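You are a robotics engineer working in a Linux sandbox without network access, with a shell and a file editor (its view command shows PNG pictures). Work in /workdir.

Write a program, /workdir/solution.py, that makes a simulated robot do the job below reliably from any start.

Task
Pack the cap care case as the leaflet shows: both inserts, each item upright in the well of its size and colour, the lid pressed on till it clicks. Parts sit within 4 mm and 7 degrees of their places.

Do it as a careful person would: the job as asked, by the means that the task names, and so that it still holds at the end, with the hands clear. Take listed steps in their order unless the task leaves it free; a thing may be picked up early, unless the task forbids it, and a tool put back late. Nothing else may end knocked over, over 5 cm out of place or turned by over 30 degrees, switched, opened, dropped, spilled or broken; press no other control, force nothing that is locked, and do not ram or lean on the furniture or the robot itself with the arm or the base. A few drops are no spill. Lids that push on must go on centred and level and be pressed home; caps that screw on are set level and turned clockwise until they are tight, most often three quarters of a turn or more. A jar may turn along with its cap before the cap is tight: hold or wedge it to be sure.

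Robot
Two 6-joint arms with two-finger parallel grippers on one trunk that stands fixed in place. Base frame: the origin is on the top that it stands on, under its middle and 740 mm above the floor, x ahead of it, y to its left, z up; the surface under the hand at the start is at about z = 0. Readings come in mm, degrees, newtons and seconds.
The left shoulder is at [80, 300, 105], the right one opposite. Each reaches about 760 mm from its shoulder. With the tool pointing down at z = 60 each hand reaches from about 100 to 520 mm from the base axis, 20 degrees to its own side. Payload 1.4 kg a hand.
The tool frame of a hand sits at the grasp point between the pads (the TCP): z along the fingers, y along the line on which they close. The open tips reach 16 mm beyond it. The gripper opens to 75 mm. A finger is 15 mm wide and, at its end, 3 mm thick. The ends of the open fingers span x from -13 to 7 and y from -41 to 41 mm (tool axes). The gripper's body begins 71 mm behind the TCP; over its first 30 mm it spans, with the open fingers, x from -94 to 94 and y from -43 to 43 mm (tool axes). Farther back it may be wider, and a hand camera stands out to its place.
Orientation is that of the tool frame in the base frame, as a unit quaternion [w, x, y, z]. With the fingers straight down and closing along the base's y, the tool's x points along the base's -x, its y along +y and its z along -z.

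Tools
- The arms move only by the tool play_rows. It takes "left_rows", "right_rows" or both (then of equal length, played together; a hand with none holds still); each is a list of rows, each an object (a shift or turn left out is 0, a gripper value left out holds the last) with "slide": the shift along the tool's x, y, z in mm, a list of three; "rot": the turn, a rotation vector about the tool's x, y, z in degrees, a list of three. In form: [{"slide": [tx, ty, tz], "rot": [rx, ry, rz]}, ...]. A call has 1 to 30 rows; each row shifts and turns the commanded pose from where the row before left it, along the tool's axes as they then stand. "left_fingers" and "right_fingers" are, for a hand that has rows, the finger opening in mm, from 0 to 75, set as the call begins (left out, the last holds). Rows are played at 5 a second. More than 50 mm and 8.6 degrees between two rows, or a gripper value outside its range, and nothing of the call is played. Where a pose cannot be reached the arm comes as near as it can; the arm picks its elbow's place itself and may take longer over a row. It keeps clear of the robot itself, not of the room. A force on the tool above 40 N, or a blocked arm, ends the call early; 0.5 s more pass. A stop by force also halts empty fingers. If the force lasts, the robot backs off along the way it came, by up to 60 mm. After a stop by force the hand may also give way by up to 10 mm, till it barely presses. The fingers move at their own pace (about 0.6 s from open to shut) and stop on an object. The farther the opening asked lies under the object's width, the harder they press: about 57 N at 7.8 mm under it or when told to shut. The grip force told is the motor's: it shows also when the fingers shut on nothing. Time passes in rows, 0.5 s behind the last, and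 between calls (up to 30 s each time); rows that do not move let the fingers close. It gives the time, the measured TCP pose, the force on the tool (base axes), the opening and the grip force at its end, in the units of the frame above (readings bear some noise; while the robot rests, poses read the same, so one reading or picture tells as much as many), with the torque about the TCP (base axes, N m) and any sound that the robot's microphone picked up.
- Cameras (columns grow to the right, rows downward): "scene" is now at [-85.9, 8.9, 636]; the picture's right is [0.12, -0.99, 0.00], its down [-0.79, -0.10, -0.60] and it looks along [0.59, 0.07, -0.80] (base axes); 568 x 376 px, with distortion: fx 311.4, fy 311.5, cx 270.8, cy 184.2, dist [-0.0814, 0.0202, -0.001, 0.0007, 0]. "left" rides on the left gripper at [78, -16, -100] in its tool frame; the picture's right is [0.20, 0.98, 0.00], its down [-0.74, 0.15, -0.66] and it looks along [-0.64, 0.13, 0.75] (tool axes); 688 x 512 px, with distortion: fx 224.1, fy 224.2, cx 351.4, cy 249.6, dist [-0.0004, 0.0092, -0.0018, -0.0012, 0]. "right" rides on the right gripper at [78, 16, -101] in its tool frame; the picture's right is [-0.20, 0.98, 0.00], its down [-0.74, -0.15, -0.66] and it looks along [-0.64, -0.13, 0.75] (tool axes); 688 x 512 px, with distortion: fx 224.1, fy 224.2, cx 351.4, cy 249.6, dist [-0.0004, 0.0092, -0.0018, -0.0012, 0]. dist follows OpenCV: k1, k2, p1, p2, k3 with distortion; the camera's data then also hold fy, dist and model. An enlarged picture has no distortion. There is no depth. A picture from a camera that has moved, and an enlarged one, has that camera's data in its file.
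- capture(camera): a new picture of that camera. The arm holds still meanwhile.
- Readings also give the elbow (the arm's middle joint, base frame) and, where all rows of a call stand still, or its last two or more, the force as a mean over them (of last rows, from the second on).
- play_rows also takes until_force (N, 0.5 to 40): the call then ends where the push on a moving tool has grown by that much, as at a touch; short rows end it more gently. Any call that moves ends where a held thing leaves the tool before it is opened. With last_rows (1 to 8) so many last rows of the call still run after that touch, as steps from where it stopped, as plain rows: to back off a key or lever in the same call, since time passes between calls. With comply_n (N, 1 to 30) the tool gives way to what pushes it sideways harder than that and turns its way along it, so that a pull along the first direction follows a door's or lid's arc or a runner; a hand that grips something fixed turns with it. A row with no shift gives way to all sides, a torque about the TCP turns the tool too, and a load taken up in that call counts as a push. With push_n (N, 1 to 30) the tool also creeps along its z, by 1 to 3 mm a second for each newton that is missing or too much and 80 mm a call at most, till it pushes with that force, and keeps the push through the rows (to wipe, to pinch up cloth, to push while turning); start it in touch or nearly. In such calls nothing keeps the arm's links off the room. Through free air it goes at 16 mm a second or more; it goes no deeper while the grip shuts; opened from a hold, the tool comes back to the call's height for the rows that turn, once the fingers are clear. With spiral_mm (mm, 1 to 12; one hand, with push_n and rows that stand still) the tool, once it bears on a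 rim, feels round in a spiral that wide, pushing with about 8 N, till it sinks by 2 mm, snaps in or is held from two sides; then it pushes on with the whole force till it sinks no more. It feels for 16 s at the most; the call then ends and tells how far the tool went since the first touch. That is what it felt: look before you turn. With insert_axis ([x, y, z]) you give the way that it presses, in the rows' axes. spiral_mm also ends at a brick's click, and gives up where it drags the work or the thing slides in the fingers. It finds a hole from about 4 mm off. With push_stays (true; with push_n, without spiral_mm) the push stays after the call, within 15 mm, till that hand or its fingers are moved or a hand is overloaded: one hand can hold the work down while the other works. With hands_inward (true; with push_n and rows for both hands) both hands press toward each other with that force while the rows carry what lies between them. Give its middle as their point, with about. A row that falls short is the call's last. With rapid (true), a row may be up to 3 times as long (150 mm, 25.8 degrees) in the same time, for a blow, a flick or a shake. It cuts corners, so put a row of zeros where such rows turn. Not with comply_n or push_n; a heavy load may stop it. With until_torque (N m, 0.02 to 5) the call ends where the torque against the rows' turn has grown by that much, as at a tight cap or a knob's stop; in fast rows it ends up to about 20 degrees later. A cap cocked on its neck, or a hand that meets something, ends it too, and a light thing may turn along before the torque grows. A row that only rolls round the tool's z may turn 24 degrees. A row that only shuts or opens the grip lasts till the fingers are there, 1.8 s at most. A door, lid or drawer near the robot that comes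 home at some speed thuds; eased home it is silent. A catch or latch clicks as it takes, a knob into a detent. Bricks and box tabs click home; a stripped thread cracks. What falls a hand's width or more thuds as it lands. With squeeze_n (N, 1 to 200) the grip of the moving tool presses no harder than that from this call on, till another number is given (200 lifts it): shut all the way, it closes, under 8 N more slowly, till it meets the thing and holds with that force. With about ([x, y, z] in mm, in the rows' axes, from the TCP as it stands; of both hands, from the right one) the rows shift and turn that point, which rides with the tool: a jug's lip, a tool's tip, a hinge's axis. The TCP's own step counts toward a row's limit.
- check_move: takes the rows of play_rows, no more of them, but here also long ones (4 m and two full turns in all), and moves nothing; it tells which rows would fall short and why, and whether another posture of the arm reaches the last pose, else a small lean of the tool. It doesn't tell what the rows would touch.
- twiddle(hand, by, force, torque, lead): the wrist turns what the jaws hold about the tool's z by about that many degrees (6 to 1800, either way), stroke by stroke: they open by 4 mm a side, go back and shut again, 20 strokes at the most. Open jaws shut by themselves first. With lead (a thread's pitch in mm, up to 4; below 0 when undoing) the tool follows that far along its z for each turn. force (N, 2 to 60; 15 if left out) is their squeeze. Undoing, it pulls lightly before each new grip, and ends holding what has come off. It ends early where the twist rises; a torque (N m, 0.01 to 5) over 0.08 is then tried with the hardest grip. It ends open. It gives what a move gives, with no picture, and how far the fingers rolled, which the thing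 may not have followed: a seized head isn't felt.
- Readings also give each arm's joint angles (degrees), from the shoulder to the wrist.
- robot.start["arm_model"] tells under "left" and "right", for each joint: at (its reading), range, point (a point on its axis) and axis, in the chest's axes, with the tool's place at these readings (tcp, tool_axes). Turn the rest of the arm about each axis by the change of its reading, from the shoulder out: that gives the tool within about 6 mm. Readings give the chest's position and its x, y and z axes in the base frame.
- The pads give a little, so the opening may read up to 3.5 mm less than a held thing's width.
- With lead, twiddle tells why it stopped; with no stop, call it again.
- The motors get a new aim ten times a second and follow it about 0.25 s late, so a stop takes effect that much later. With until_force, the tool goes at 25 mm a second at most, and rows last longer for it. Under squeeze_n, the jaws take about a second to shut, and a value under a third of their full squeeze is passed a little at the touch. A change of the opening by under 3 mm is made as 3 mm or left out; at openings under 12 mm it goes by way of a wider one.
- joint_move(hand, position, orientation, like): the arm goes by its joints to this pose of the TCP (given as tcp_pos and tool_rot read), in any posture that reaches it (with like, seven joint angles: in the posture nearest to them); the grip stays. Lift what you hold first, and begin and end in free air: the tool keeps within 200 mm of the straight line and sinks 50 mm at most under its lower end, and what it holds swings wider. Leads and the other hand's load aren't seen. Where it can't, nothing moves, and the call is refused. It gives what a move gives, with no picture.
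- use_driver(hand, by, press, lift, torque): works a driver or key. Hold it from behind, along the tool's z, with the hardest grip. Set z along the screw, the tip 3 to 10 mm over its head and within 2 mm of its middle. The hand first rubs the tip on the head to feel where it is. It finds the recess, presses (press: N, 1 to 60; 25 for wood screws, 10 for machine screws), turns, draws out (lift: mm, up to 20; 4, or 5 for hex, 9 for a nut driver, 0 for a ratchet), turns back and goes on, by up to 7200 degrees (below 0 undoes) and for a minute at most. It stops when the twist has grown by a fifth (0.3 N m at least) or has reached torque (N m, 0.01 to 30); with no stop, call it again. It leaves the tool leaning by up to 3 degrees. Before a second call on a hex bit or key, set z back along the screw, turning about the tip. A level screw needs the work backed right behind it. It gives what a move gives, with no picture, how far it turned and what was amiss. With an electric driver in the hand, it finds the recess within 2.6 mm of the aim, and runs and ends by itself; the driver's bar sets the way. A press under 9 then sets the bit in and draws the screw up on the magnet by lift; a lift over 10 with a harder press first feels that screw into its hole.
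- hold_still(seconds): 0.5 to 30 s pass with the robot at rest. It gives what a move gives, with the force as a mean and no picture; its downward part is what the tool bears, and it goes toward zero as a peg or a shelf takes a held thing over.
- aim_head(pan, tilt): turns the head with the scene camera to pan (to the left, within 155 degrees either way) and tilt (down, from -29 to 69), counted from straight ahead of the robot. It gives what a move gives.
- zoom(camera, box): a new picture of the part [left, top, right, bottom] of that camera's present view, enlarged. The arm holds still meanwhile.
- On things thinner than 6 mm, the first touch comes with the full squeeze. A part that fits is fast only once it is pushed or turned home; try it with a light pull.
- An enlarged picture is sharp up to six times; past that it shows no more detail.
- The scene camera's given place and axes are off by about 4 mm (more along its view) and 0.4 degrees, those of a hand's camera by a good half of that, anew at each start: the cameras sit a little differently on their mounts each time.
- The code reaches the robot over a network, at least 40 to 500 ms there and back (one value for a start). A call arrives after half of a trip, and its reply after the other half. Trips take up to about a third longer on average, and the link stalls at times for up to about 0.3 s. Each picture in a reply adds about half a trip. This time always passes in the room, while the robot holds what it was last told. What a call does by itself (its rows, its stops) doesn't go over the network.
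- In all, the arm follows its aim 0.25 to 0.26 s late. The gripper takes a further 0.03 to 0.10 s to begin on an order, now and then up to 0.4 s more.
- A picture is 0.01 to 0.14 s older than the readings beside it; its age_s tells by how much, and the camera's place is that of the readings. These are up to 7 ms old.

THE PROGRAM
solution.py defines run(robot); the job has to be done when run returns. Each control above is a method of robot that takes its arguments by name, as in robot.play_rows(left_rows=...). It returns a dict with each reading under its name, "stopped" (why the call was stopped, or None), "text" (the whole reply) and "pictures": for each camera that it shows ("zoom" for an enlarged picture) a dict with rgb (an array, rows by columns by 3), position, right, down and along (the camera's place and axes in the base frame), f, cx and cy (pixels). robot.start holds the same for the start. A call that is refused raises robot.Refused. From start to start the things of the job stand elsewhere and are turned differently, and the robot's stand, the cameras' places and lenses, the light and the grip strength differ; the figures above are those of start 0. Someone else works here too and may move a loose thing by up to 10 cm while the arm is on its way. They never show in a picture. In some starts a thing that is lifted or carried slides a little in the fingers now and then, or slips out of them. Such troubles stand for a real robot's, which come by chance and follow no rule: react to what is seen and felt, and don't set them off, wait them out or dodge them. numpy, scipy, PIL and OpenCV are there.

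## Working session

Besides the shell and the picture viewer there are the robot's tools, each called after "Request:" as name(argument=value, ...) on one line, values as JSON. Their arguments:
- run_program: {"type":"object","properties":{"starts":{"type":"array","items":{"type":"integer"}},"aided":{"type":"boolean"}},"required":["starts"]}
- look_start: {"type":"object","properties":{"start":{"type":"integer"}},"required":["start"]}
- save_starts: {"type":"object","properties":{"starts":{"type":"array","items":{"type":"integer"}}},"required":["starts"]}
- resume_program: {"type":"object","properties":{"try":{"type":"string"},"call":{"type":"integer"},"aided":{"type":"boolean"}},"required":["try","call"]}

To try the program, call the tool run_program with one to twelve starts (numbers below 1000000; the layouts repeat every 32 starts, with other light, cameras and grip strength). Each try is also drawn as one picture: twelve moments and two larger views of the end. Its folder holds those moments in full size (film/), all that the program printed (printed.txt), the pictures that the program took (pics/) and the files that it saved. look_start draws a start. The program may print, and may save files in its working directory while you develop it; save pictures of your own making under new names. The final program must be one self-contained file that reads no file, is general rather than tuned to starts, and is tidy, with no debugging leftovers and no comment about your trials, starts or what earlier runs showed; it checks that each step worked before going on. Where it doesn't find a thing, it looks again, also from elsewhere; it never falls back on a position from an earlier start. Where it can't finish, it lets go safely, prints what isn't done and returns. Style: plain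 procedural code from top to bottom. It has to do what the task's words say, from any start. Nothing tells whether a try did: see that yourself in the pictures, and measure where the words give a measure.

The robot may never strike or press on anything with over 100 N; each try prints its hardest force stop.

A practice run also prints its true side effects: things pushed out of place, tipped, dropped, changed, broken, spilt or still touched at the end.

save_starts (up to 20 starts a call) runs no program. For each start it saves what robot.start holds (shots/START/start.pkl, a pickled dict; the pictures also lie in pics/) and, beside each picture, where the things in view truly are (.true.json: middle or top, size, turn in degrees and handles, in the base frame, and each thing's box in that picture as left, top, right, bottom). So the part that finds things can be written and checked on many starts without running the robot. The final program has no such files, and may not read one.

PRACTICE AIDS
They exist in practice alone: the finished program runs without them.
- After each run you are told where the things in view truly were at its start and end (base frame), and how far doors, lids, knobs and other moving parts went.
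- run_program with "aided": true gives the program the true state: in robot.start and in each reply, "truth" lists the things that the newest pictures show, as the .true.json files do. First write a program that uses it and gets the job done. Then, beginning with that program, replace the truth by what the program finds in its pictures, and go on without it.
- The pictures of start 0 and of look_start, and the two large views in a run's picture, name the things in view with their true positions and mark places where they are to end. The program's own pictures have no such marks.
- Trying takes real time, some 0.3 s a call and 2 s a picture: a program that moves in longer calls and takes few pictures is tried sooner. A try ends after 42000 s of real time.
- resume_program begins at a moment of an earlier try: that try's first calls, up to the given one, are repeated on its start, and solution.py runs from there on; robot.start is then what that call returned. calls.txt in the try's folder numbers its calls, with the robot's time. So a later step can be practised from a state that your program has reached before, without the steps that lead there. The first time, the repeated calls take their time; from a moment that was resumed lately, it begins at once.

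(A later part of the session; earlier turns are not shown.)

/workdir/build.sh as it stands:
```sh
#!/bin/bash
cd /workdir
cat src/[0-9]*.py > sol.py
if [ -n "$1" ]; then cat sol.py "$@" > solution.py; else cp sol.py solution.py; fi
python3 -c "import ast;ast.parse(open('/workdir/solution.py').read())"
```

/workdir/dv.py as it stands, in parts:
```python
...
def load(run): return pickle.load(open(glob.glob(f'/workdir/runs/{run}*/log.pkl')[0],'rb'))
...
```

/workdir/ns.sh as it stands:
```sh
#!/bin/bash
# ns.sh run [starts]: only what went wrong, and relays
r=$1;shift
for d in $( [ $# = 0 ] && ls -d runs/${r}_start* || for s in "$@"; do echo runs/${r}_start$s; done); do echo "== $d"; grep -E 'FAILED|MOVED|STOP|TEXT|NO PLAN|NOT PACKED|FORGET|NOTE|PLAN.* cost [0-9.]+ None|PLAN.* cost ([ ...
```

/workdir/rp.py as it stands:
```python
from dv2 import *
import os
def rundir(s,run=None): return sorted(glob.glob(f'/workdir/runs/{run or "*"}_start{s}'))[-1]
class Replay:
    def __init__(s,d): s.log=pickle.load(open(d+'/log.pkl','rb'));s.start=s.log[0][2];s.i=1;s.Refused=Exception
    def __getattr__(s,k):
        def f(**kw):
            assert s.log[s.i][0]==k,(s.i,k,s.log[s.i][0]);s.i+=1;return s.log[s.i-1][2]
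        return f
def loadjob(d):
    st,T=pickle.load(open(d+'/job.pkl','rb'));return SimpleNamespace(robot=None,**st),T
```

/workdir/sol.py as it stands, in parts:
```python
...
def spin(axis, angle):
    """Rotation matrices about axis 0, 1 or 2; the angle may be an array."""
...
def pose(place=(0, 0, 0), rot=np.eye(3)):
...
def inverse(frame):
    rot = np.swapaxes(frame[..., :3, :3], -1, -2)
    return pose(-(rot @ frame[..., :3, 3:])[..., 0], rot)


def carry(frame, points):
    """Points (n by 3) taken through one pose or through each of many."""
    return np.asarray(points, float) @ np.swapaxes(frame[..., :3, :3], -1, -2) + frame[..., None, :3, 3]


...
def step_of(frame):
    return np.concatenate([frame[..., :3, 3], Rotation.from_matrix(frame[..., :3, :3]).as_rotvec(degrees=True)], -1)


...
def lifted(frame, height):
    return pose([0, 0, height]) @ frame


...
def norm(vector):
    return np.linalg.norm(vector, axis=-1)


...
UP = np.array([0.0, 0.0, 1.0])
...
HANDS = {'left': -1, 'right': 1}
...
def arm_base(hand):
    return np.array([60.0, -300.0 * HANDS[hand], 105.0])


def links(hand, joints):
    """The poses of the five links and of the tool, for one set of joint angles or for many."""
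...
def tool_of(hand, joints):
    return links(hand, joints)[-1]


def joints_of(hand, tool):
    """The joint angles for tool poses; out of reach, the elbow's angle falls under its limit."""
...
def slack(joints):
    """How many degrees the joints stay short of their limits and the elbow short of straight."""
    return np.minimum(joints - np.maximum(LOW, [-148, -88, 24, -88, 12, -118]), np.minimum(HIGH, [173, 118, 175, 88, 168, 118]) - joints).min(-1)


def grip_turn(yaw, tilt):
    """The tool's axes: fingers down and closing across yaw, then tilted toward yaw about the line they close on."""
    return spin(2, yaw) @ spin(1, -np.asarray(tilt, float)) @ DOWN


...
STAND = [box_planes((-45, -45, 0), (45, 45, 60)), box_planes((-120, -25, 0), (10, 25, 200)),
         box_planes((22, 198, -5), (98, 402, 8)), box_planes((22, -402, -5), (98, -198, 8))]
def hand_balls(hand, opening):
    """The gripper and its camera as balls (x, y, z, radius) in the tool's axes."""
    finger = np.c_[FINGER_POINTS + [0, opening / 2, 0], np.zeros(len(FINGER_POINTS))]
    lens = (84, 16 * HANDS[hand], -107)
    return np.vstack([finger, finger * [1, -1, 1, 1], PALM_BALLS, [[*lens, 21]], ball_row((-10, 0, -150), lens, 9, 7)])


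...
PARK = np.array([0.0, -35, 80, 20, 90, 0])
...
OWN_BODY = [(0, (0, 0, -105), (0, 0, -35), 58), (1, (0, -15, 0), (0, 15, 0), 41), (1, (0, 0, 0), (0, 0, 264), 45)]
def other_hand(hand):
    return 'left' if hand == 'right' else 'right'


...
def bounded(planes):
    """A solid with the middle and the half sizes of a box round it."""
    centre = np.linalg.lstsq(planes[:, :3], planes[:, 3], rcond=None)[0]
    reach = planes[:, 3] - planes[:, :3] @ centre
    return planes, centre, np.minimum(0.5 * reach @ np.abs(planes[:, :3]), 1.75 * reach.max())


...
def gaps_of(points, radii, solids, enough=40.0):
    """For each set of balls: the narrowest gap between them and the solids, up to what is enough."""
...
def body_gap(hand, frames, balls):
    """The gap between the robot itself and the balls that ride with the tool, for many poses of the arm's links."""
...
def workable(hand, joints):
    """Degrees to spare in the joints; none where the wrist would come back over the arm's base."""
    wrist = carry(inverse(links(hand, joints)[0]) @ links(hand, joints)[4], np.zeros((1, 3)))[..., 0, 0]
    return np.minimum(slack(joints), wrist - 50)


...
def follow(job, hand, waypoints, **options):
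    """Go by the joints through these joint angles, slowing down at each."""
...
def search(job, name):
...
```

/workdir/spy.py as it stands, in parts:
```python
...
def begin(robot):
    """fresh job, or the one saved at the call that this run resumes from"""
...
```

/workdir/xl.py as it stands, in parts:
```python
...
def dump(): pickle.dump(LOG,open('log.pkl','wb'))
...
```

Request:
run_program(starts=[66,71,75,89,74,76,77,94], aided=true)

```text
start 66: the program ran to its end; ended at 669 s after 427 calls; force stops 0; side effects: none; picture: runs/037_start66/film.png
truly, at the start (base frame, mm): care case middle [345.0, -87.0, 16.0], turned -92.0 degrees; grey insert middle [525.0, -370.0, 21.0], turned -99.0 degrees; wash bottle middle [376.0, 117.0, 39.0], turned -89.0 degrees; rinse bottle middle [278.0, 228.0, 39.0], turned 18.0 degrees; proofer bottle middle [313.0, 123.0, 39.0], turned 9.0 degrees; wax jar middle [300.0, 319.0, 22.0], turned 34.0 degrees; paste jar middle [67.0, 152.0, 22.0], turned -73.0 degrees; balm jar middle [149.0, 300.0, 22.0], turned -93.0 degrees; green insert middle [510.0, -550.0, 21.0], turned -90.0 degrees; red fabric pen middle [352.0, -283.0, 44.0], turned -93.0 degrees; black fabric pen middle [349.0, -328.0, 44.0], turned -93.0 degrees; purple fabric pen middle [347.0, -372.0, 44.0], turned -93.0 degrees; teal fabric pen middle [345.0, -417.0, 44.0], turned -93.0 degrees; suede eraser middle [188.0, 13.0, 22.0], turned 7.0 degrees; sweatband tape middle [180.0, -332.0, 21.0], turned -30.0 degrees; felt brush middle [497.0, -182.0, 22.0], turned 5.0 degrees
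truly, at the end (base frame, mm): care case middle [345.0, -86.0, 16.0], turned -92.0 degrees; grey insert middle [347.0, -11.0, 27.0], turned -92.0 degrees; wash bottle middle [286.0, 32.0, 45.0], turned -107.0 degrees; rinse bottle middle [347.0, 31.0, 45.0], turned -14.0 degrees; proofer bottle middle [410.0, 29.0, 45.0], turned -8.0 degrees; wax jar middle [283.0, -52.0, 28.0], turned -12.0 degrees; paste jar middle [346.0, -53.0, 28.0], turned -105.0 degrees; balm jar middle [406.0, -54.0, 28.0], turned 85.0 degrees; green insert middle [343.0, -160.0, 27.0], turned -92.0 degrees; red fabric pen middle [274.0, -107.0, 46.0], turned -50.0 degrees; black fabric pen middle [321.0, -108.0, 46.0], turned -50.0 degrees; purple fabric pen middle [366.0, -110.0, 46.0], turned -50.0 degrees; teal fabric pen middle [413.0, -112.0, 46.0], turned -34.0 degrees; suede eraser middle [281.0, -159.0, 28.0], turned -91.0 degrees; sweatband tape middle [404.0, -161.0, 27.0], turned 44.0 degrees; felt brush middle [281.0, -210.0, 28.0], turned -92.0 degrees
missing []
not packed [] 407 click True

start 71: the program ran to its end; ended at 1053 s after 535 calls; force stops 0; side effects: none; picture: runs/037_start71/film.png
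truly, at the start (base frame, mm): care case middle [235.0, 140.0, 16.0], turned -90.0 degrees; grey insert middle [410.0, -175.0, 21.0], turned -90.0 degrees; wash bottle middle [372.0, 223.0, 39.0], turned -163.0 degrees; rinse bottle middle [338.0, 352.0, 39.0], turned 157.0 degrees; proofer bottle middle [122.0, 505.0, 39.0], turned 160.0 degrees; wax jar middle [231.0, 365.0, 22.0], turned -122.0 degrees; paste jar middle [385.0, 286.0, 22.0], turned 120.0 degrees; balm jar middle [236.0, 517.0, 22.0], turned -163.0 degrees; green insert middle [428.0, -350.0, 21.0], turned -93.0 degrees; red fabric pen middle [267.0, -117.0, 44.0], turned -94.0 degrees; black fabric pen middle [264.0, -162.0, 44.0], turned -94.0 degrees; purple fabric pen middle [261.0, -207.0, 44.0], turned -94.0 degrees; teal fabric pen middle [259.0, -252.0, 44.0], turned -94.0 degrees; suede eraser middle [390.0, -18.0, 22.0], turned -47.0 degrees; sweatband tape middle [-9.0, -231.0, 21.0], turned 159.0 degrees; felt brush middle [133.0, -77.0, 22.0], turned 78.0 degrees
truly, at the end (base frame, mm): care case middle [235.0, 140.0, 16.0], turned -90.0 degrees; grey insert middle [235.0, 215.0, 27.0], turned -90.0 degrees; wash bottle middle [173.0, 257.0, 45.0], turned -134.0 degrees; rinse bottle middle [235.0, 257.0, 45.0], turned 127.0 degrees; proofer bottle middle [296.0, 256.0, 45.0], turned 69.0 degrees; wax jar middle [173.0, 172.0, 28.0], turned -168.0 degrees; paste jar middle [234.0, 172.0, 28.0], turned 75.0 degrees; balm jar middle [297.0, 173.0, 28.0], turned 137.0 degrees; green insert middle [235.0, 65.0, 27.0], turned -90.0 degrees; red fabric pen middle [166.0, 117.0, 46.0], turned -64.0 degrees; black fabric pen middle [211.0, 116.0, 46.0], turned -49.0 degrees; purple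 fabric pen middle [257.0, 117.0, 46.0], turned -64.0 degrees; teal fabric pen middle [303.0, 116.0, 46.0], turned -49.0 degrees; suede eraser middle [173.0, 67.0, 28.0], turned -90.0 degrees; sweatband tape middle [-9.0, -231.0, 21.0], turned 159.0 degrees; felt brush middle [174.0, 15.0, 28.0], turned 89.0 degrees
missing []
not packed ['sweatband tape'] 520 click True

start 75: the program ran to its end; ended at 792 s after 500 calls; force stops 0; side effects: none; picture: runs/037_start75/film.png
truly, at the start (base frame, mm): care case middle [394.0, -119.0, 16.0], turned -88.0 degrees; grey insert middle [503.0, -468.0, 21.0], turned -93.0 degrees; wash bottle middle [230.0, 21.0, 39.0], turned 127.0 degrees; rinse bottle middle [156.0, -107.0, 39.0], turned -88.0 degrees; proofer bottle middle [257.0, 190.0, 39.0], turned -171.0 degrees; wax jar middle [251.0, -92.0, 22.0], turned -176.0 degrees; paste jar middle [196.0, -171.0, 22.0], turned 142.0 degrees; balm jar middle [158.0, 114.0, 22.0], turned -142.0 degrees; green insert middle [574.0, -654.0, 21.0], turned 77.0 degrees; red fabric pen middle [281.0, -425.0, 44.0], turned -74.0 degrees; black fabric pen middle [293.0, -468.0, 44.0], turned -74.0 degrees; purple fabric pen middle [306.0, -511.0, 44.0], turned -74.0 degrees; teal fabric pen middle [318.0, -555.0, 44.0], turned -74.0 degrees; suede eraser middle [353.0, -610.0, 22.0], turned -78.0 degrees; sweatband tape middle [64.0, -489.0, 21.0], turned 26.0 degrees; felt brush middle [187.0, -271.0, 22.0], turned -77.0 degrees
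truly, at the end (base frame, mm): care case middle [394.0, -119.0, 16.0], turned -88.0 degrees; grey insert middle [391.0, -44.0, 27.0], turned -88.0 degrees; wash bottle middle [330.0, -4.0, 45.0], turned 144.0 degrees; rinse bottle middle [391.0, -2.0, 45.0], turned -56.0 degrees; proofer bottle middle [452.0, 1.0, 45.0], turned 176.0 degrees; wax jar middle [333.0, -89.0, 28.0], turned 171.0 degrees; paste jar middle [392.0, -87.0, 28.0], turned 173.0 degrees; balm jar middle [453.0, -85.0, 28.0], turned 159.0 degrees; green insert middle [396.0, -194.0, 27.0], turned -88.0 degrees; red fabric pen middle [325.0, -144.0, 46.0], turned -13.0 degrees; black fabric pen middle [372.0, -143.0, 46.0], turned -13.0 degrees; purple fabric pen middle [416.0, -141.0, 46.0], turned -13.0 degrees; teal fabric pen middle [463.0, -141.0, 46.0], turned -13.0 degrees; suede eraser middle [334.0, -196.0, 28.0], turned -89.0 degrees; sweatband tape middle [458.0, -192.0, 27.0], turned 133.0 degrees; felt brush middle [336.0, -246.0, 28.0], turned 91.0 degrees
missing []
not packed [] 478 click True

start 89: the program ran to its end; ended at 886 s after 574 calls; force stops 0; side effects: none; picture: runs/037_start89/film.png
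truly, at the start (base frame, mm): care case middle [343.0, -254.0, 16.0], turned -89.0 degrees; grey insert middle [558.0, -587.0, 21.0], turned -92.0 degrees; wash bottle middle [181.0, -106.0, 39.0], turned 156.0 degrees; rinse bottle middle [242.0, -41.0, 39.0], turned -122.0 degrees; proofer bottle middle [257.0, 245.0, 39.0], turned -140.0 degrees; wax jar middle [158.0, 219.0, 22.0], turned -97.0 degrees; paste jar middle [177.0, -201.0, 22.0], turned 132.0 degrees; balm jar middle [131.0, -9.0, 22.0], turned -122.0 degrees; green insert middle [510.0, -750.0, 21.0], turned -90.0 degrees; red fabric pen middle [360.0, -468.0, 44.0], turned -94.0 degrees; black fabric pen middle [357.0, -513.0, 44.0], turned -94.0 degrees; purple fabric pen middle [355.0, -558.0, 44.0], turned -94.0 degrees; teal fabric pen middle [352.0, -603.0, 44.0], turned -94.0 degrees; suede eraser middle [229.0, -715.0, 22.0], turned -13.0 degrees; sweatband tape middle [490.0, -333.0, 21.0], turned -165.0 degrees; felt brush middle [128.0, -477.0, 22.0], turned -15.0 degrees
truly, at the end (base frame, mm): care case middle [343.0, -254.0, 16.0], turned -89.0 degrees; grey insert middle [342.0, -179.0, 27.0], turned -89.0 degrees; wash bottle middle [281.0, -138.0, 45.0], turned 127.0 degrees; rinse bottle middle [341.0, -137.0, 45.0], turned -151.0 degrees; proofer bottle middle [404.0, -135.0, 45.0], turned 176.0 degrees; wax jar middle [281.0, -223.0, 28.0], turned 159.0 degrees; paste jar middle [342.0, -222.0, 28.0], turned -167.0 degrees; balm jar middle [404.0, -220.0, 28.0], turned 178.0 degrees; green insert middle [345.0, -329.0, 27.0], turned -89.0 degrees; red fabric pen middle [276.0, -280.0, 46.0], turned -62.0 degrees; black fabric pen middle [322.0, -279.0, 46.0], turned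 -62.0 degrees; purple fabric pen middle [367.0, -278.0, 46.0], turned -46.0 degrees; teal fabric pen middle [413.0, -277.0, 46.0], turned -48.0 degrees; suede eraser middle [284.0, -330.0, 28.0], turned 92.0 degrees; sweatband tape middle [406.0, -327.0, 27.0], turned -163.0 degrees; felt brush middle [285.0, -381.0, 28.0], turned 91.0 degrees
missing []
not packed ['lint refill'] 557 click True

start 74: the program ran to its end; ended at 144 s after 69 calls; force stops 0; side effects: pen insert is still touched; picture: runs/037_start74/film.png
truly, at the start (base frame, mm): care case middle [377.0, 152.0, 16.0], turned 103.0 degrees; grey insert middle [565.0, -138.0, 21.0], turned -89.0 degrees; wash bottle middle [139.0, 95.0, 39.0], turned -80.0 degrees; rinse bottle middle [434.0, 375.0, 39.0], turned 35.0 degrees; proofer bottle middle [253.0, 533.0, 39.0], turned -20.0 degrees; wax jar middle [142.0, 157.0, 22.0], turned 70.0 degrees; paste jar middle [189.0, 337.0, 22.0], turned 92.0 degrees; balm jar middle [354.0, 518.0, 22.0], turned -67.0 degrees; green insert middle [546.0, -335.0, 21.0], turned -83.0 degrees; red fabric pen middle [292.0, -119.0, 44.0], turned -73.0 degrees; black fabric pen middle [305.0, -162.0, 44.0], turned -73.0 degrees; purple fabric pen middle [319.0, -205.0, 44.0], turned -73.0 degrees; teal fabric pen middle [332.0, -248.0, 44.0], turned -73.0 degrees; suede eraser middle [192.0, 61.0, 22.0], turned 63.0 degrees; sweatband tape middle [140.0, -17.0, 21.0], turned -163.0 degrees; felt brush middle [227.0, -243.0, 22.0], turned -180.0 degrees
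truly, at the end (base frame, mm): care case middle [377.0, 152.0, 16.0], turned 103.0 degrees; grey insert middle [565.0, -138.0, 21.0], turned -89.0 degrees; wash bottle middle [139.0, 95.0, 39.0], turned -80.0 degrees; rinse bottle middle [434.0, 375.0, 39.0], turned 35.0 degrees; proofer bottle middle [253.0, 533.0, 39.0], turned -20.0 degrees; wax jar middle [142.0, 157.0, 22.0], turned 70.0 degrees; paste jar middle [189.0, 337.0, 22.0], turned 92.0 degrees; balm jar middle [354.0, 518.0, 22.0], turned -67.0 degrees; green insert middle [326.0, -301.0, 570.0], turned 3.0 degrees; red fabric pen middle [292.0, -119.0, 44.0], turned -73.0 degrees; black fabric pen middle [305.0, -162.0, 44.0], turned -73.0 degrees; purple fabric pen middle [319.0, -205.0, 44.0], turned -73.0 degrees; teal fabric pen middle [332.0, -248.0, 44.0], turned -73.0 degrees; suede eraser middle [192.0, 61.0, 22.0], turned 63.0 degrees; sweatband tape middle [140.0, -17.0, 21.0], turned -163.0 degrees; felt brush middle [227.0, -243.0, 22.0], turned -180.0 degrees
missing []
not packed ['green insert', 'grey insert', 'balm jar', 'paste jar', 'wax jar', 'proofer bottle', 'rinse bottle', 'wash bottle', 'stain soap', 'felt brush', 'sweatband tape', 'suede eraser', 'lint refill', 'teal fabric pen', 'purple fabric pen', 'black fabric pen', 'red fabric pen', 'case lid'] 68 click False

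start 76: the program ran to its end; ended at 929 s after 519 calls; force stops 0; side effects: none; picture: runs/037_start76/film.png
truly, at the start (base frame, mm): care case middle [307.0, -255.0, 16.0], turned 93.0 degrees; grey insert middle [514.0, -582.0, 21.0], turned -88.0 degrees; wash bottle middle [287.0, -47.0, 39.0], turned -46.0 degrees; rinse bottle middle [100.0, -95.0, 39.0], turned 26.0 degrees; proofer bottle middle [374.0, 61.0, 39.0], turned 169.0 degrees; wax jar middle [268.0, 44.0, 22.0], turned 29.0 degrees; paste jar middle [109.0, -12.0, 22.0], turned 172.0 degrees; balm jar middle [219.0, 209.0, 22.0], turned -166.0 degrees; green insert middle [509.0, -756.0, 21.0], turned -90.0 degrees; red fabric pen middle [365.0, -518.0, 44.0], turned -87.0 degrees; black fabric pen middle [367.0, -563.0, 44.0], turned -87.0 degrees; purple fabric pen middle [369.0, -608.0, 44.0], turned -87.0 degrees; teal fabric pen middle [372.0, -653.0, 44.0], turned -87.0 degrees; suede eraser middle [195.0, -681.0, 22.0], turned 140.0 degrees; sweatband tape middle [137.0, -446.0, 21.0], turned -33.0 degrees; felt brush middle [284.0, -513.0, 22.0], turned 147.0 degrees
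truly, at the end (base frame, mm): care case middle [307.0, -255.0, 16.0], turned 93.0 degrees; grey insert middle [309.0, -330.0, 27.0], turned 93.0 degrees; wash bottle middle [373.0, -369.0, 45.0], turned -103.0 degrees; rinse bottle middle [311.0, -372.0, 45.0], turned -76.0 degrees; proofer bottle middle [250.0, -375.0, 45.0], turned 97.0 degrees; wax jar middle [368.0, -285.0, 28.0], turned -28.0 degrees; paste jar middle [307.0, -288.0, 28.0], turned 129.0 degrees; balm jar middle [246.0, -290.0, 28.0], turned 107.0 degrees; green insert middle [303.0, -180.0, 27.0], turned 93.0 degrees; red fabric pen middle [373.0, -228.0, 46.0], turned -39.0 degrees; black fabric pen middle [328.0, -231.0, 46.0], turned -41.0 degrees; purple fabric pen middle [282.0, -232.0, 46.0], turned -25.0 degrees; teal fabric pen middle [237.0, -233.0, 46.0], turned -24.0 degrees; suede eraser middle [364.0, -177.0, 28.0], turned -85.0 degrees; sweatband tape middle [241.0, -182.0, 27.0], turned 60.0 degrees; felt brush middle [363.0, -125.0, 28.0], turned -87.0 degrees
missing []
not packed [] 503 click True

start 77: the program ran to its end; ended at 726 s after 486 calls; force stops 0; side effects: none; picture: runs/037_start77/film.png
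truly, at the start (base frame, mm): care case middle [294.0, -183.0, 16.0], turned 1.0 degrees; grey insert middle [510.0, -475.0, 21.0], turned -90.0 degrees; wash bottle middle [108.0, 62.0, 39.0], turned -42.0 degrees; rinse bottle middle [284.0, -29.0, 39.0], turned -115.0 degrees; proofer bottle middle [321.0, 160.0, 39.0], turned -22.0 degrees; wax jar middle [223.0, 190.0, 22.0], turned -11.0 degrees; paste jar middle [373.0, 308.0, 22.0], turned 24.0 degrees; balm jar middle [111.0, -10.0, 22.0], turned 80.0 degrees; green insert middle [590.0, -660.0, 21.0], turned 85.0 degrees; red fabric pen middle [380.0, -419.0, 44.0], turned -94.0 degrees; black fabric pen middle [377.0, -463.0, 44.0], turned -94.0 degrees; purple fabric pen middle [374.0, -508.0, 44.0], turned -94.0 degrees; teal fabric pen middle [371.0, -553.0, 44.0], turned -94.0 degrees; suede eraser middle [306.0, -389.0, 22.0], turned 122.0 degrees; sweatband tape middle [404.0, -337.0, 21.0], turned -6.0 degrees; felt brush middle [467.0, -339.0, 22.0], turned 47.0 degrees
truly, at the end (base frame, mm): care case middle [294.0, -183.0, 16.0], turned 1.0 degrees; grey insert middle [220.0, -184.0, 27.0], turned 1.0 degrees; wash bottle middle [180.0, -246.0, 45.0], turned -132.0 degrees; rinse bottle middle [177.0, -185.0, 45.0], turned -144.0 degrees; proofer bottle middle [177.0, -124.0, 45.0], turned -65.0 degrees; wax jar middle [264.0, -244.0, 28.0], turned -55.0 degrees; paste jar middle [261.0, -184.0, 28.0], turned -20.0 degrees; balm jar middle [261.0, -122.0, 28.0], turned 52.0 degrees; green insert middle [368.0, -181.0, 27.0], turned 1.0 degrees; red fabric pen middle [318.0, -250.0, 46.0], turned -64.0 degrees; black fabric pen middle [317.0, -205.0, 46.0], turned -48.0 degrees; purple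 fabric pen middle [317.0, -159.0, 46.0], turned -31.0 degrees; teal fabric pen middle [315.0, -113.0, 46.0], turned -17.0 degrees; suede eraser middle [369.0, -242.0, 28.0], turned -179.0 degrees; sweatband tape middle [367.0, -119.0, 27.0], turned 55.0 degrees; felt brush middle [422.0, -240.0, 28.0], turned -179.0 degrees
missing []
not packed [] 470 click True

start 94: the program ran to its end; ended at 824 s after 548 calls; force stops 0; side effects: none; picture: runs/037_start94/film.png
truly, at the start (base frame, mm): care case middle [393.0, 138.0, 16.0], turned 81.0 degrees; grey insert middle [563.0, -171.0, 21.0], turned -98.0 degrees; wash bottle middle [222.0, 281.0, 39.0], turned -88.0 degrees; rinse bottle middle [301.0, 598.0, 39.0], turned 91.0 degrees; proofer bottle middle [228.0, 563.0, 39.0], turned -122.0 degrees; wax jar middle [193.0, 134.0, 22.0], turned 39.0 degrees; balm jar middle [253.0, 454.0, 22.0], turned 29.0 degrees; green insert middle [617.0, -346.0, 21.0], turned -92.0 degrees; red fabric pen middle [394.0, -118.0, 44.0], turned -86.0 degrees; black fabric pen middle [398.0, -162.0, 44.0], turned -86.0 degrees; purple fabric pen middle [401.0, -207.0, 44.0], turned -86.0 degrees; teal fabric pen middle [405.0, -252.0, 44.0], turned -86.0 degrees; suede eraser middle [264.0, -256.0, 22.0], turned 178.0 degrees; sweatband tape middle [310.0, -173.0, 21.0], turned 30.0 degrees; felt brush middle [469.0, -383.0, 22.0], turned -92.0 degrees; stain soap middle [461.0, -295.0, 22.0], turned -2.0 degrees
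truly, at the end (base frame, mm): care case middle [393.0, 138.0, 16.0], turned 81.0 degrees; grey insert middle [382.0, 64.0, 27.0], turned 81.0 degrees; wash bottle middle [437.0, 13.0, 45.0], turned -157.0 degrees; rinse bottle middle [376.0, 23.0, 45.0], turned 6.0 degrees; proofer bottle middle [316.0, 32.0, 45.0], turned 139.0 degrees; wax jar middle [449.0, 98.0, 28.0], turned 59.0 degrees; paste jar middle [389.0, 106.0, 28.0], turned 117.0 degrees; balm jar middle [329.0, 114.0, 28.0], turned -41.0 degrees; green insert middle [404.0, 212.0, 27.0], turned 81.0 degrees; red fabric pen middle [465.0, 150.0, 46.0], turned -65.0 degrees; black fabric pen middle [420.0, 158.0, 46.0], turned -65.0 degrees; purple fabric pen middle [373.0, 165.0, 46.0], turned -49.0 degrees; teal fabric pen middle [329.0, 171.0, 46.0], turned -34.0 degrees; suede eraser middle [465.0, 203.0, 28.0], turned -99.0 degrees; sweatband tape middle [344.0, 221.0, 27.0], turned 80.0 degrees; felt brush middle [474.0, 254.0, 28.0], turned 81.0 degrees
missing []
not packed ['stain soap'] 528 click True
```

```bash
cd /workdir; H=22 ./ns.sh 037 66 71 74 89 94
```

```text
== runs/037_start66
[80] PLAN balm jar left tilt -30 lean 0 w 38 cost 9.1 grey insert [42.1 61.1 0. ] 3s ([149, 300, 22], -93, 0) [150.7 299.2 -0. ]
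[82] MOVED wax jar [300, 319, 22] 34 -> [381, 298, 22] 35 tilt 0
[126] CHECK FAILED left wax jar 0.05/1 0.07/1 
[126] FORGET wax jar ([381, 298, 22], 35, 0)
[126] TAKE FAILED 54.3 ([381, 298, 22], 35, 0) 
[392] TAKE FAILED 23.8  [ 2.4 2.3 -1.9 6.2 0.3 -2.5]
[392] PLAN case lid left held tilt 24 lean 1 w 25 cost 0.3 care case [-0. 0. 19.] 1s  [529.4 425.4 15.2]
== runs/037_start71
[35] CHECK FAILED right grey insert 0.11/0.9 0.43/0.9 
[37] CHECK FAILED right grey insert 0.13/0.9 0.42/0.9 
[37] FORGET grey insert ([483, -186, 21], -90, 0)
[37] TAKE FAILED 48 ([483, -186, 21], -90, 0) 
[273] PLAN sweatband tape left tilt -30 lean 0 w 40 cost 4.4 green insert [ 0.3 61.1 0. ] 1s ([-9, -231, 21], 159, 0) [ -8.9 -230. -0. ]
[275] TEXT left hand out of reach, approached as far as the arm can: row 5 (row 5: the arm would meet the robot's body; short by 6 mm and 1 
[275] TRAVEL FAILED left [ 111.2 59.8 30.1 81.5 121.2 -101.1] [ 108.1 37.1 56.1 75.4 100.4 -105.2]
[275] TAKE FAILED 56.3 ([-9, -231, 21], 159, 0) [ 6.5 -45.2 -83.9 -6.3 -19.5 0.3]
[275] PLAN sweatband tape right tilt -22 lean 0 w 40 cost 6.8 green insert [ 0.3 61.1 0. ] 6s ([-9, -231, 21], 159, 0) [ -8.9 -230. -0. ]
[281] TEXT right hand out of reach, approached as far as the arm can: row 3 (row 3: the arm would meet the robot's body; short by 4 mm and 0
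[283] TEXT right hand out of reach, approached as far as the arm can: row 1 (row 1: the arm would meet the robot's body; short by 5 mm and 0
[284] TEXT right hand out of reach, approached as far as the arm can: row 1 (row 1: the arm would meet the robot's body; short by 5 mm and 0
[285] TEXT right hand out of reach, approached as far as the arm can: row 1 (row 1: the arm would meet the robot's body; short by 5 mm and 0
[287] TEXT right hand out of reach, approached as far as the arm can: row 3 (row 3: the arm would meet the robot's body; short by 4 mm and 0
[287] TAKE FAILED 56.4 ([-9, -231, 21], 159, 0) [ 17.1 0.9 -38.9 -0.1 0.4 0. ]
[287] PLAN sweatband tape left tilt -30 lean 0 w 40 cost 6.9 green insert [ 0.3 61.1 0. ] 3s ([-9, -231, 21], 159, 0) [ -8.9 -230. 0. ]
[291] TEXT left hand out of reach, approached as far as the arm can: row 11 (row 11: the arm would meet the other arm; short by 19 mm and 1 
[291] TRAVEL FAILED left [ 111.1 59.7 30.7 81.2 121.3 -101.1] [ 107.5 41.9 44.2 80.5 118.5 -101. ]
[291] TAKE FAILED 56.3 ([-9, -231, 21], 159, 0) [ 74. -47.3 -98.1 -3.2 -1.6 -5.5]
[291] PLAN sweatband tape left tilt 50 lean 0 w 40 cost 7.1  [ 50. 620. 0.] 6s ([-9, -231, 21], 159, 0) [ -8.9 -230. 0. ]
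[297] TEXT left hand out of reach, approached as far as the arm can: row 1 (row 1: the arm would meet the robot's body; short by 5 mm and 0 
[298] TEXT left hand out of reach, approached as far as the arm can: row 1 (row 1: the arm would meet the robot's body; short by 4 mm and 0 
== runs/037_start74
[45] PLAN green insert right tilt 50 lean 0 w 32 cost 10.4 care case [74.5 0. 6. ] 1s ([546, -335, 21], -83, 0) [ 546.1 -334.5 0.1]
[60] PUT FAILED ([368, 212, 70], 101, 2) [365.6 209.2 52.9]
[60] PLAN green insert right held tilt 51 lean -0 w 32 cost 7.4 care case [74.5 -0. 6. ] 1s ([368, 212, 70], 101, 2) [365.6 209.2 52.9]
[62] CHECK FAILED right care case - - 
[68] PUT FAILED ([361, 226, 50], 103, 1) [359.6 224.7 31.4]
[68] NO PLAN green insert ([361, 226, 50], 103, 1) [359.6 224.7 31.4]
[68] NOT PACKED green insert ([361, 226, 50], 103, 1)
[69] MOVED green insert [361, 226, 50] 103 -> [326, -301, 570] 3 tilt 61
== runs/037_start89
[84] PLAN green insert right tilt 50 lean -8 w 12 cost 2.7  [ 50. -680. -0.] 2s ([510, -750, 21], -90, 0) [ 509.3 -749.8 0.1]
[93] TAKE FAILED 11.5 ([500, -738, 35], -90, 6) [-1.1 -2.4 2.4 -4.3 -1.8 5.6]
[93] PLAN green insert right held tilt 52 lean -1 w 12 cost 4.8 care case [74.5 -0. 6. ] 0s ([500, -738, 35], -90, 6) [ 497.6 -740.8 14.5]
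[111] CHECK FAILED right care case 0.36/0 0.40/0.1 
[301] TAKE FAILED 16.3 ([229, -713, 39], -14, 0) [-0.1 0.1 -7.5 -0.5 0.4 -0.1]
[301] PLAN suede eraser right held tilt 8 lean 0 w 17 cost 0 green insert [ 0.3 -61.1 -0. ] 0s ([229, -713, 39], -14, 0) [ 226.1 -715.4 15.4
[315] TEXT right hand out of reach, approached as far as the arm can: row 4 (row 4: the arm would meet the robot's body; short by 5 mm and 0
[317] TEXT right hand out of reach, approached as far as the arm can: row 1 (row 1: the arm would meet the robot's body; short by 6 mm and 0
[318] TEXT right hand out of reach, approached as far as the arm can: row 1 (row 1: the arm would meet the robot's body; short by 5 mm and 0
[319] TEXT right hand out of reach, approached as far as the arm can: row 1 (row 1: the arm would meet the robot's body; short by 6 mm and 0
[321] TAKE FAILED 50.3  [ 15.5 -0.8 -60.3 0.1 0.3 0.2]
[321] PLAN lint refill right tilt -0 lean 0 w 34 cost 4.8 green insert [51.5 61.1 -0. ] 0s  [ 134.1 -361.4 0. ]
[324] TEXT right hand out of reach, approached as far as the arm can: row 4 (row 4: the arm would meet the robot's body; short by 6 mm and 0
[326] TEXT right hand out of reach, approached as far as the arm can: row 1 (row 1: the arm would meet the robot's body; short by 5 mm and 0
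[327] TEXT right hand out of reach, approached as far as the arm can: row 1 (row 1: the arm would meet the robot's body; short by 5 mm and 0
[328] TEXT right hand out of reach, approached as far as the arm can: row 1 (row 1: the arm would meet the robot's body; short by 5 mm and 0
[330] TAKE FAILED 50.3  [ -0.6 0.2 -62.3 -0.2 -0.3 0.1]
[330] PLAN lint refill right tilt -30 lean 0 w 34 cost 5.6 green insert [51.5 61.1 -0. ] 0s  [ 134.4 -361.7 0. ]
[333] TEXT right hand out of reach, approached as far as the arm can: row 4 (row 4: the arm would meet the robot's body; short by 5 mm and 0
[335] TEXT right hand out of reach, approached as far as the arm can: row 1 (row 1: the arm would meet the robot's body; short by 6 mm and 0
[336] TEXT right hand out of reach, approached as far as the arm can: row 1 (row 1: the arm would meet the robot's body; short by 5 mm and 0
[337] TEXT right hand out of reach, approached as far as the arm can: row 1 (row 1: the arm would meet the robot's body; short by 5 mm and 0
== runs/037_start94
[45] PLAN green insert right tilt 31 lean 0 w 12 cost 0.6  [150. -80. 0.] 1s ([617, -346, 21], -92, 0) [ 614.7 -346.6 0.1]
[47] CHECK FAILED right green insert 0.34/0.8 0.34/0.8 
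[49] CHECK FAILED right green insert 0.25/0.8 0.27/0.9 
[49] FORGET green insert ([647, -350, 21], -92, 0)
[49] TAKE FAILED 27.7 ([647, -350, 21], -92, 0) 
[52] PLAN green insert right tilt 38 lean -8 w 12 cost 1.4  [150. -20. 0.] 1s ([647, -350, 21], -92, 0) [ 645.2 -351. 0. ]
[63] TAKE FAILED 11.6 ([636, -345, 39], -92, 6) [-1.5 -2.7 -1. -5.1 -1.7 4. ]
[63] PLAN green insert right held tilt 40 lean -1 w 13 cost 0.1  [150. -20. 0.] 1s ([636, -345, 39], -92, 6) [ 636. -343.4 18.8]
[106] PLAN grey insert right tilt 24 lean 0 w 12 cost 0.4  [150. -80. 0.] 1s ([563, -171, 21], -98, 0) [ 561.2 -172.5 0. ]
[286] NO PLAN stain soap ([461, -295, 22], -2, 0) [563.1 -61.6 -0. ]
[286] NOT PACKED stain soap ([461, -295, 22], -2, 0)
[286] PLAN felt brush right tilt 24 lean 0 w 22 cost 2.5  [110. 100. 0.] 1s ([469, -383, 22], -92, 0) [ 466.8 -384. 0.1]
[300] CHECK FAILED scene felt brush - - - 
[304] CHECK FAILED scene felt brush - - - 
[380] PLAN lint refill right tilt -22 lean 0 w 34 cost 1.7  [ 110. -100. 0.] 3s ([303, -390, 30], 100, 0) [ 301.3 -390.3 0. ]
[511] TAKE FAILED 23.8 ([542, 507, 47], -15, 0) [ 0.1 2.3 0.5 5.2 -0.3 -3.3]
[511] PLAN case lid left held tilt 31 lean 2 w 25 cost 1.9 care case [-0. -0. 19.] 1s ([542, 507, 47], -15, 0) [528.9 502.8 11.3]
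```

```bash
cd /workdir; grep -l check_move *.py; ls -la runs/030_start34 runs/020*; cat $(grep -l check_move e*.py | tail -1)
```

```text
e1.py
e11.py
e17.py
runs/020_start32:
total 1476
drwxr-xr-x   4 agent agent    4096 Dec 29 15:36 .
drwxr-xr-x 104 agent agent    4096 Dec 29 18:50 ..
-rw-r--r--   1 agent agent    5492 Jan  1  1970 calls.txt
-rw-r--r--   1 agent agent  349056 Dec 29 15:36 chk.pkl
drwxr-xr-x   2 agent agent    4096 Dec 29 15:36 film
-rw-r--r--   1 agent agent 1045350 Jan  1  1970 film.png
drwxr-xr-x   2 agent agent    4096 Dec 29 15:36 pics
-rw-r--r--   1 agent agent     425 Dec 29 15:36 printed.txt
-rw-r--r--   1 agent agent   77838 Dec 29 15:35 solution.py

runs/030_start34:
total 1288
drwxr-xr-x   4 agent agent    4096 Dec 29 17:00 .
drwxr-xr-x 104 agent agent    4096 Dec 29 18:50 ..
-rw-r--r--   1 agent agent    3780 Jan  1  1970 calls.txt
-rw-r--r--   1 agent agent   88304 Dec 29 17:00 chk.pkl
drwxr-xr-x   2 agent agent    4096 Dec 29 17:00 film
-rw-r--r--   1 agent agent 1107712 Jan  1  1970 film.png
drwxr-xr-x   2 agent agent    4096 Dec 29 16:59 pics
-rw-r--r--   1 agent agent       0 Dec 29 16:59 printed.txt
-rw-r--r--   1 agent agent   95152 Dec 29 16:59 solution.py
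def run(robot):
    job,res=begin(robot);out=[]
    import re
    try:
        hand='left'
        j0=joints_of(hand,pose(arm_base(hand)*[1,1,0]+[300,0,150],grip_turn(0,10)))
        follow(job,hand,[j0],fingers=53)
        for r,level in((91,20),(80,20)):
          for tilt in(-60,-52,-44,-36,-28,-20,-12,-4,4,15):
            for yaw in(-90,-70,-50,-35,-20,0,20,35,50,70,90):
                R=grip_turn(yaw,tilt);t=pose(arm_base(hand)*[1,1,0]+[r,0,level+3.5-(FINGER_POINTS@R[2]).min()],R)
                j=joints_of(hand,t);ju=joints_of(hand,lifted(t,40))
                if min(slack(j),slack(ju))<0 or workable(hand,j)<-20: continue
                js=np.vstack([np.linspace(j0,ju,22),joints_of(hand,pose(np.outer((30,20,10,0),UP))@t)]);T=tool_of(hand,js);T[0]=job.aims[hand]
                rows=[dict(slide=s[:3].tolist(),rot=s[3:].tolist()) for s in step_of(inverse(T[:-1])@T[1:])]
                rep=robot.check_move(left_rows=rows);out.append((r,tilt,yaw,js[-5:],rep['text']))
    finally: pickle.dump(out,open('chk.pkl','wb'))
```

```bash
cd /workdir; python3 - <<'EOF'
import pickle
o=pickle.load(open('runs/030_start34/chk.pkl','rb'))
print(len(o))
seen=0
for r in o:
    if 'short' in r[-1] and seen<3: print(r[:3],r[-1][:900]);seen+=1
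print([r[-1][:300] for r in o if 'short' not in r[-1]][:1])
EOF
sed -n 1,30p runs/030_start34/calls.txt | cut -c1-100 | head -5
```

```text
177
(91, -52, -90) left hand would fall short: row 20, 21 (row 20: the arm would meet the robot's body; short by 7.0 mm and 5.0 degrees; no clear posture reaches the last pose from here; it does with the tool turned by [0.0, 9.0, 12.0] degrees about the base axes)
(91, -52, 90) left hand would fall short: row 20, 21 (row 20: the arm would meet the robot's body; short by 4.0 mm and 3.0 degrees; no clear posture reaches the last pose from here; it does with the tool turned by [-11.0, 7.0, -8.0] degrees about the base axes)
(91, -44, -90) left hand would fall short: row 20, 21 (row 20: the arm would meet the robot's body; short by 6.0 mm and 4.0 degrees; no clear posture reaches the last pose from here; it does with the tool turned by [0.0, 11.0, 10.0] degrees about the base axes)
['every row is in reach']
1 1.7 s play_rows
2 2.0 s check_move
3 2.3 s check_move
4 2.6 s check_move
5 3.0 s check_move
```

```bash
cd /workdir; cat > e20.py <<'EOF'


def run(robot):
    job,res=begin(robot);out=[];rnd=np.random.default_rng(int(abs(robot.start['right_tcp_pos'][1])*10))
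    try:
        for hand in HANDS:
            joints = job.joints[hand]
            follow(job, hand, [np.array([joints[0], -10, 72, 80, 90, joints[5]]), np.array([0, -25, 80, 70, 90, 0]), PARK])
        for hand in HANDS:
          for kind,q1 in [('own',a) for a in (-100,-45,0,45,90,130)]+[('stand',100),('other',95)]:
            j0=np.array([q1,-5,85,70,90,0.]);op=float(rnd.choice([28,40,54]))
            follow(job,hand,[j0],fingers=op);balls=hand_balls(hand,op);n=0
            for it in range(6000):
                if n>=(30 if kind=='own' else 45): break
                R=grip_turn(rnd.uniform(-180,180),rnd.uniform(-40,50));z=rnd.uniform(28,120)
                if kind=='own':
                    az=HANDS[hand]*(q1+rnd.uniform(-25,25));d=spin(2,az)[:,0];c=arm_base(hand)*[1,1,0]
                elif kind=='stand': d=spin(2,-HANDS[hand]*rnd.uniform(-10,100))[:,0];c=np.zeros(3)
                else: d=spin(2,-HANDS[hand]*rnd.uniform(10,150))[:,0];c=arm_base(other_hand(hand))*[1,1,0]
                rs=np.arange(260,20,-1.);T=pose(c+np.outer(rs,d)+z*UP,R);J=joints_of(hand,T);F=links(hand,J)
                pts=carry(F[-1],balls[:,:3])
                if (pts[0,:,2]-balls[:,3]).min()<0: continue
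                g=np.minimum(body_gap(hand,F,balls),gaps_of(pts,balls[:,3],[bounded(p) for p in STAND])-8)
                if g.min()>-8 or g[0]<32: continue
                a,b=np.argmax(g<32),np.argmax(g<-8)
                if b-a<20 or b-a>75 or slack(J[a:b+1]).min()<1 or workable(hand,J[a:b+1]).min()<-5: continue
                up=joints_of(hand,lifted(T[a],60)+pose(30*d)-np.eye(4))
                if slack(up)<0: continue
                js=np.vstack([np.linspace(joints_of(hand,job.aims[hand]),up,11),J[np.linspace(a,b,20).round().astype(int)]]);P=tool_of(hand,js);P[0]=job.aims[hand]
                if body_gap(hand,links(hand,js[:11]),balls).min()<25: continue
                rows=[dict(slide=s[:3].tolist(),rot=s[3:].tolist()) for s in step_of(inverse(P[:-1])@P[1:])]
                try: rep=robot.check_move(**{hand+'_rows':rows})
                except robot.Refused as e: print(e);continue
                out.append((hand,kind,op,js,rep['text'],job.joints[other_hand(hand)].copy()));n+=1
          follow(job,hand,[np.array([0, -25, 80, 70, 90, 0]),PARK])
    finally: pickle.dump(out,open('chk.pkl','wb'));print(len(out))
EOF
./build.sh spy.py e20.py
```

```text
(no output)
```

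Request:
run_program(starts=[32,43], aided=true)

```text
start 32: the program ran to its end; ended at 265 s after 560 calls; force stops 2, the hardest at 44 N; side effects: none; picture: runs/038_start32/film.png
truly, at the start (base frame, mm): care case middle [349.0, 182.0, 16.0], turned -91.0 degrees; grey insert middle [533.0, -165.0, 21.0], turned -93.0 degrees; wash bottle middle [171.0, 244.0, 39.0], turned 99.0 degrees; rinse bottle middle [493.0, 334.0, 39.0], turned -136.0 degrees; proofer bottle middle [239.0, 504.0, 39.0], turned -73.0 degrees; wax jar middle [324.0, 600.0, 22.0], turned 83.0 degrees; balm jar middle [329.0, 396.0, 22.0], turned 19.0 degrees; green insert middle [548.0, -349.0, 21.0], turned -90.0 degrees; red fabric pen middle [342.0, -100.0, 44.0], turned -79.0 degrees; black fabric pen middle [351.0, -144.0, 44.0], turned -79.0 degrees; purple fabric pen middle [360.0, -188.0, 44.0], turned -79.0 degrees; teal fabric pen middle [369.0, -232.0, 44.0], turned -79.0 degrees; suede eraser middle [154.0, 67.0, 22.0], turned -112.0 degrees; sweatband tape middle [150.0, -108.0, 21.0], turned 87.0 degrees; felt brush middle [188.0, -297.0, 22.0], turned 178.0 degrees; stain soap middle [142.0, -205.0, 22.0], turned 37.0 degrees
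truly, at the end (base frame, mm): care case middle [349.0, 182.0, 16.0], turned -91.0 degrees; grey insert middle [533.0, -165.0, 21.0], turned -93.0 degrees; wash bottle middle [171.0, 244.0, 39.0], turned 99.0 degrees; rinse bottle middle [493.0, 334.0, 39.0], turned -136.0 degrees; proofer bottle middle [239.0, 504.0, 39.0], turned -73.0 degrees; wax jar middle [324.0, 600.0, 22.0], turned 83.0 degrees; paste jar middle [186.0, 387.0, 22.0], turned 6.0 degrees; balm jar middle [329.0, 396.0, 22.0], turned 19.0 degrees; green insert middle [548.0, -349.0, 21.0], turned -90.0 degrees; red fabric pen middle [342.0, -100.0, 44.0], turned -79.0 degrees; black fabric pen middle [351.0, -144.0, 44.0], turned -79.0 degrees; purple fabric pen middle [360.0, -188.0, 44.0], turned -79.0 degrees; teal fabric pen middle [369.0, -232.0, 44.0], turned -79.0 degrees; suede eraser middle [154.0, 67.0, 22.0], turned -112.0 degrees; sweatband tape middle [150.0, -108.0, 21.0], turned 87.0 degrees; felt brush middle [188.0, -297.0, 22.0], turned 178.0 degrees
540

start 43: the program ran to its end; ended at 246 s after 561 calls; force stops 0; side effects: none; picture: runs/038_start43/film.png
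truly, at the start (base frame, mm): care case middle [394.0, -119.0, 16.0], turned -88.0 degrees; grey insert middle [503.0, -468.0, 21.0], turned -93.0 degrees; wash bottle middle [230.0, 21.0, 39.0], turned 127.0 degrees; rinse bottle middle [156.0, -107.0, 39.0], turned -88.0 degrees; proofer bottle middle [257.0, 190.0, 39.0], turned -171.0 degrees; wax jar middle [251.0, -92.0, 22.0], turned -176.0 degrees; paste jar middle [196.0, -171.0, 22.0], turned 142.0 degrees; balm jar middle [158.0, 114.0, 22.0], turned -142.0 degrees; green insert middle [574.0, -654.0, 21.0], turned 77.0 degrees; red fabric pen middle [281.0, -425.0, 44.0], turned -74.0 degrees; black fabric pen middle [293.0, -468.0, 44.0], turned -74.0 degrees; purple fabric pen middle [306.0, -511.0, 44.0], turned -74.0 degrees; teal fabric pen middle [318.0, -555.0, 44.0], turned -74.0 degrees; suede eraser middle [353.0, -610.0, 22.0], turned -78.0 degrees; sweatband tape middle [64.0, -489.0, 21.0], turned 26.0 degrees; felt brush middle [187.0, -271.0, 22.0], turned -77.0 degrees
truly, at the end (base frame, mm): care case middle [394.0, -119.0, 16.0], turned -88.0 degrees; grey insert middle [503.0, -468.0, 21.0], turned -93.0 degrees; wash bottle middle [230.0, 21.0, 39.0], turned 127.0 degrees; rinse bottle middle [156.0, -107.0, 39.0], turned -88.0 degrees; proofer bottle middle [257.0, 190.0, 39.0], turned -171.0 degrees; wax jar middle [251.0, -92.0, 22.0], turned -176.0 degrees; paste jar middle [196.0, -171.0, 22.0], turned 142.0 degrees; balm jar middle [158.0, 114.0, 22.0], turned -142.0 degrees; green insert middle [574.0, -654.0, 21.0], turned 77.0 degrees; red fabric pen middle [281.0, -425.0, 44.0], turned -74.0 degrees; black fabric pen middle [293.0, -468.0, 44.0], turned -74.0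 degrees; purple fabric pen middle [306.0, -511.0, 44.0], turned -74.0 degrees; teal fabric pen middle [318.0, -555.0, 44.0], turned -74.0 degrees; suede eraser middle [353.0, -610.0, 22.0], turned -78.0 degrees; sweatband tape middle [64.0, -489.0, 21.0], turned 26.0 degrees; felt brush middle [187.0, -271.0, 22.0], turned -77.0 degrees
540
```

```bash
cd /workdir; cut -c1-200 runs/038_start32/notes.txt | grep STOP; cat > g1.py <<'EOF'
from rp import *
import re
np.set_printoptions(precision=1,suppress=True,linewidth=170)
data=[]
for s in (32,43):
    for hand,kind,op,js,text,oj in pickle.load(open(f'runs/038_start{s}/chk.pkl','rb')):
        m=re.search(r'\(row (\d+): ([^;]*); short by ([\d.]+) mm',text)
        if not m: data.append((hand,kind,op,js[-1],None,oj,js));continue
        k=int(m[1])
        if k<12: continue
        T=tool_of(hand,js[k-1:k+1]);L=norm(T[1,:3,3]-T[0,:3,3])
        data.append((hand,kind,op,(js[k-1]+js[k])/2,m[2],oj,js))
pickle.dump(data,open('guard.pkl','wb'))
from collections import Counter
print(Counter((d[1],d[4]) for d in data))
if __name__=='__main__':
    rows=[]
    for hand,kind,op,q,why,oj,js in data:
        if not why: continue
        F=links(hand,q);b=hand_balls(hand,op);best=(99,)
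        for ai,arm in enumerate((F,links(other_hand(hand),oj))):
            for ci,(link,low,high,radius) in enumerate(OWN_BODY):
                l=carry(inverse(arm[link])@F[-1],b[:,:3]);g=norm(l-np.clip(l,low,high))-np.minimum(b[:,3],9)-radius;i=g.argmin()
                if g[i]<best[0]: best=(g[i],ai,ci,b[i],l[i])
        part='cam' if best[3][0]>20 else 'palm' if best[3][3]>0 else 'tip' if best[3][2]>-25 else 'root'
        rows.append((kind,best[1],best[2],part,best[0]))
    for key in sorted(set(r[:4] for r in rows)):
        g=[r[4] for r in rows if r[:4]==key]
        if key[0]!='stand' and len(g)>2: print(key,len(g),np.percentile(g,[0,10,50,90,100]))
EOF
OMP_NUM_THREADS=1 python3 g1.py
```

```text
[12] STOP stopped in row 11 (right hand): the force on the tool passed its limit at 44 N (the readings are from after th
[13] STOP stopped in row 10 (right hand): the force on the tool passed its limit at 43 N (the readings are from after th
Counter({('own', "the arm would meet the robot's body"): 576, ('stand', None): 151, ('other', 'the arm would meet the other arm'): 138, ('other', "the arm would meet the robot's body"): 31, ('stand', "the arm would meet the robot's body"): 29, ('own', None): 13, ('other', None): 7, ('own', 'joint 1 at its end (1 is at the shoulder)'): 1})Traceback (most recent call last):
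  File "/workdir/g1.py", line 25, in <module>
    part='cam' if best[3][0]>20 else 'palm' if best[3][3]>0 else 'tip' if best[3][2]>-25 else 'root'
                  ~~~~^^^
IndexError: tuple index out of range
```

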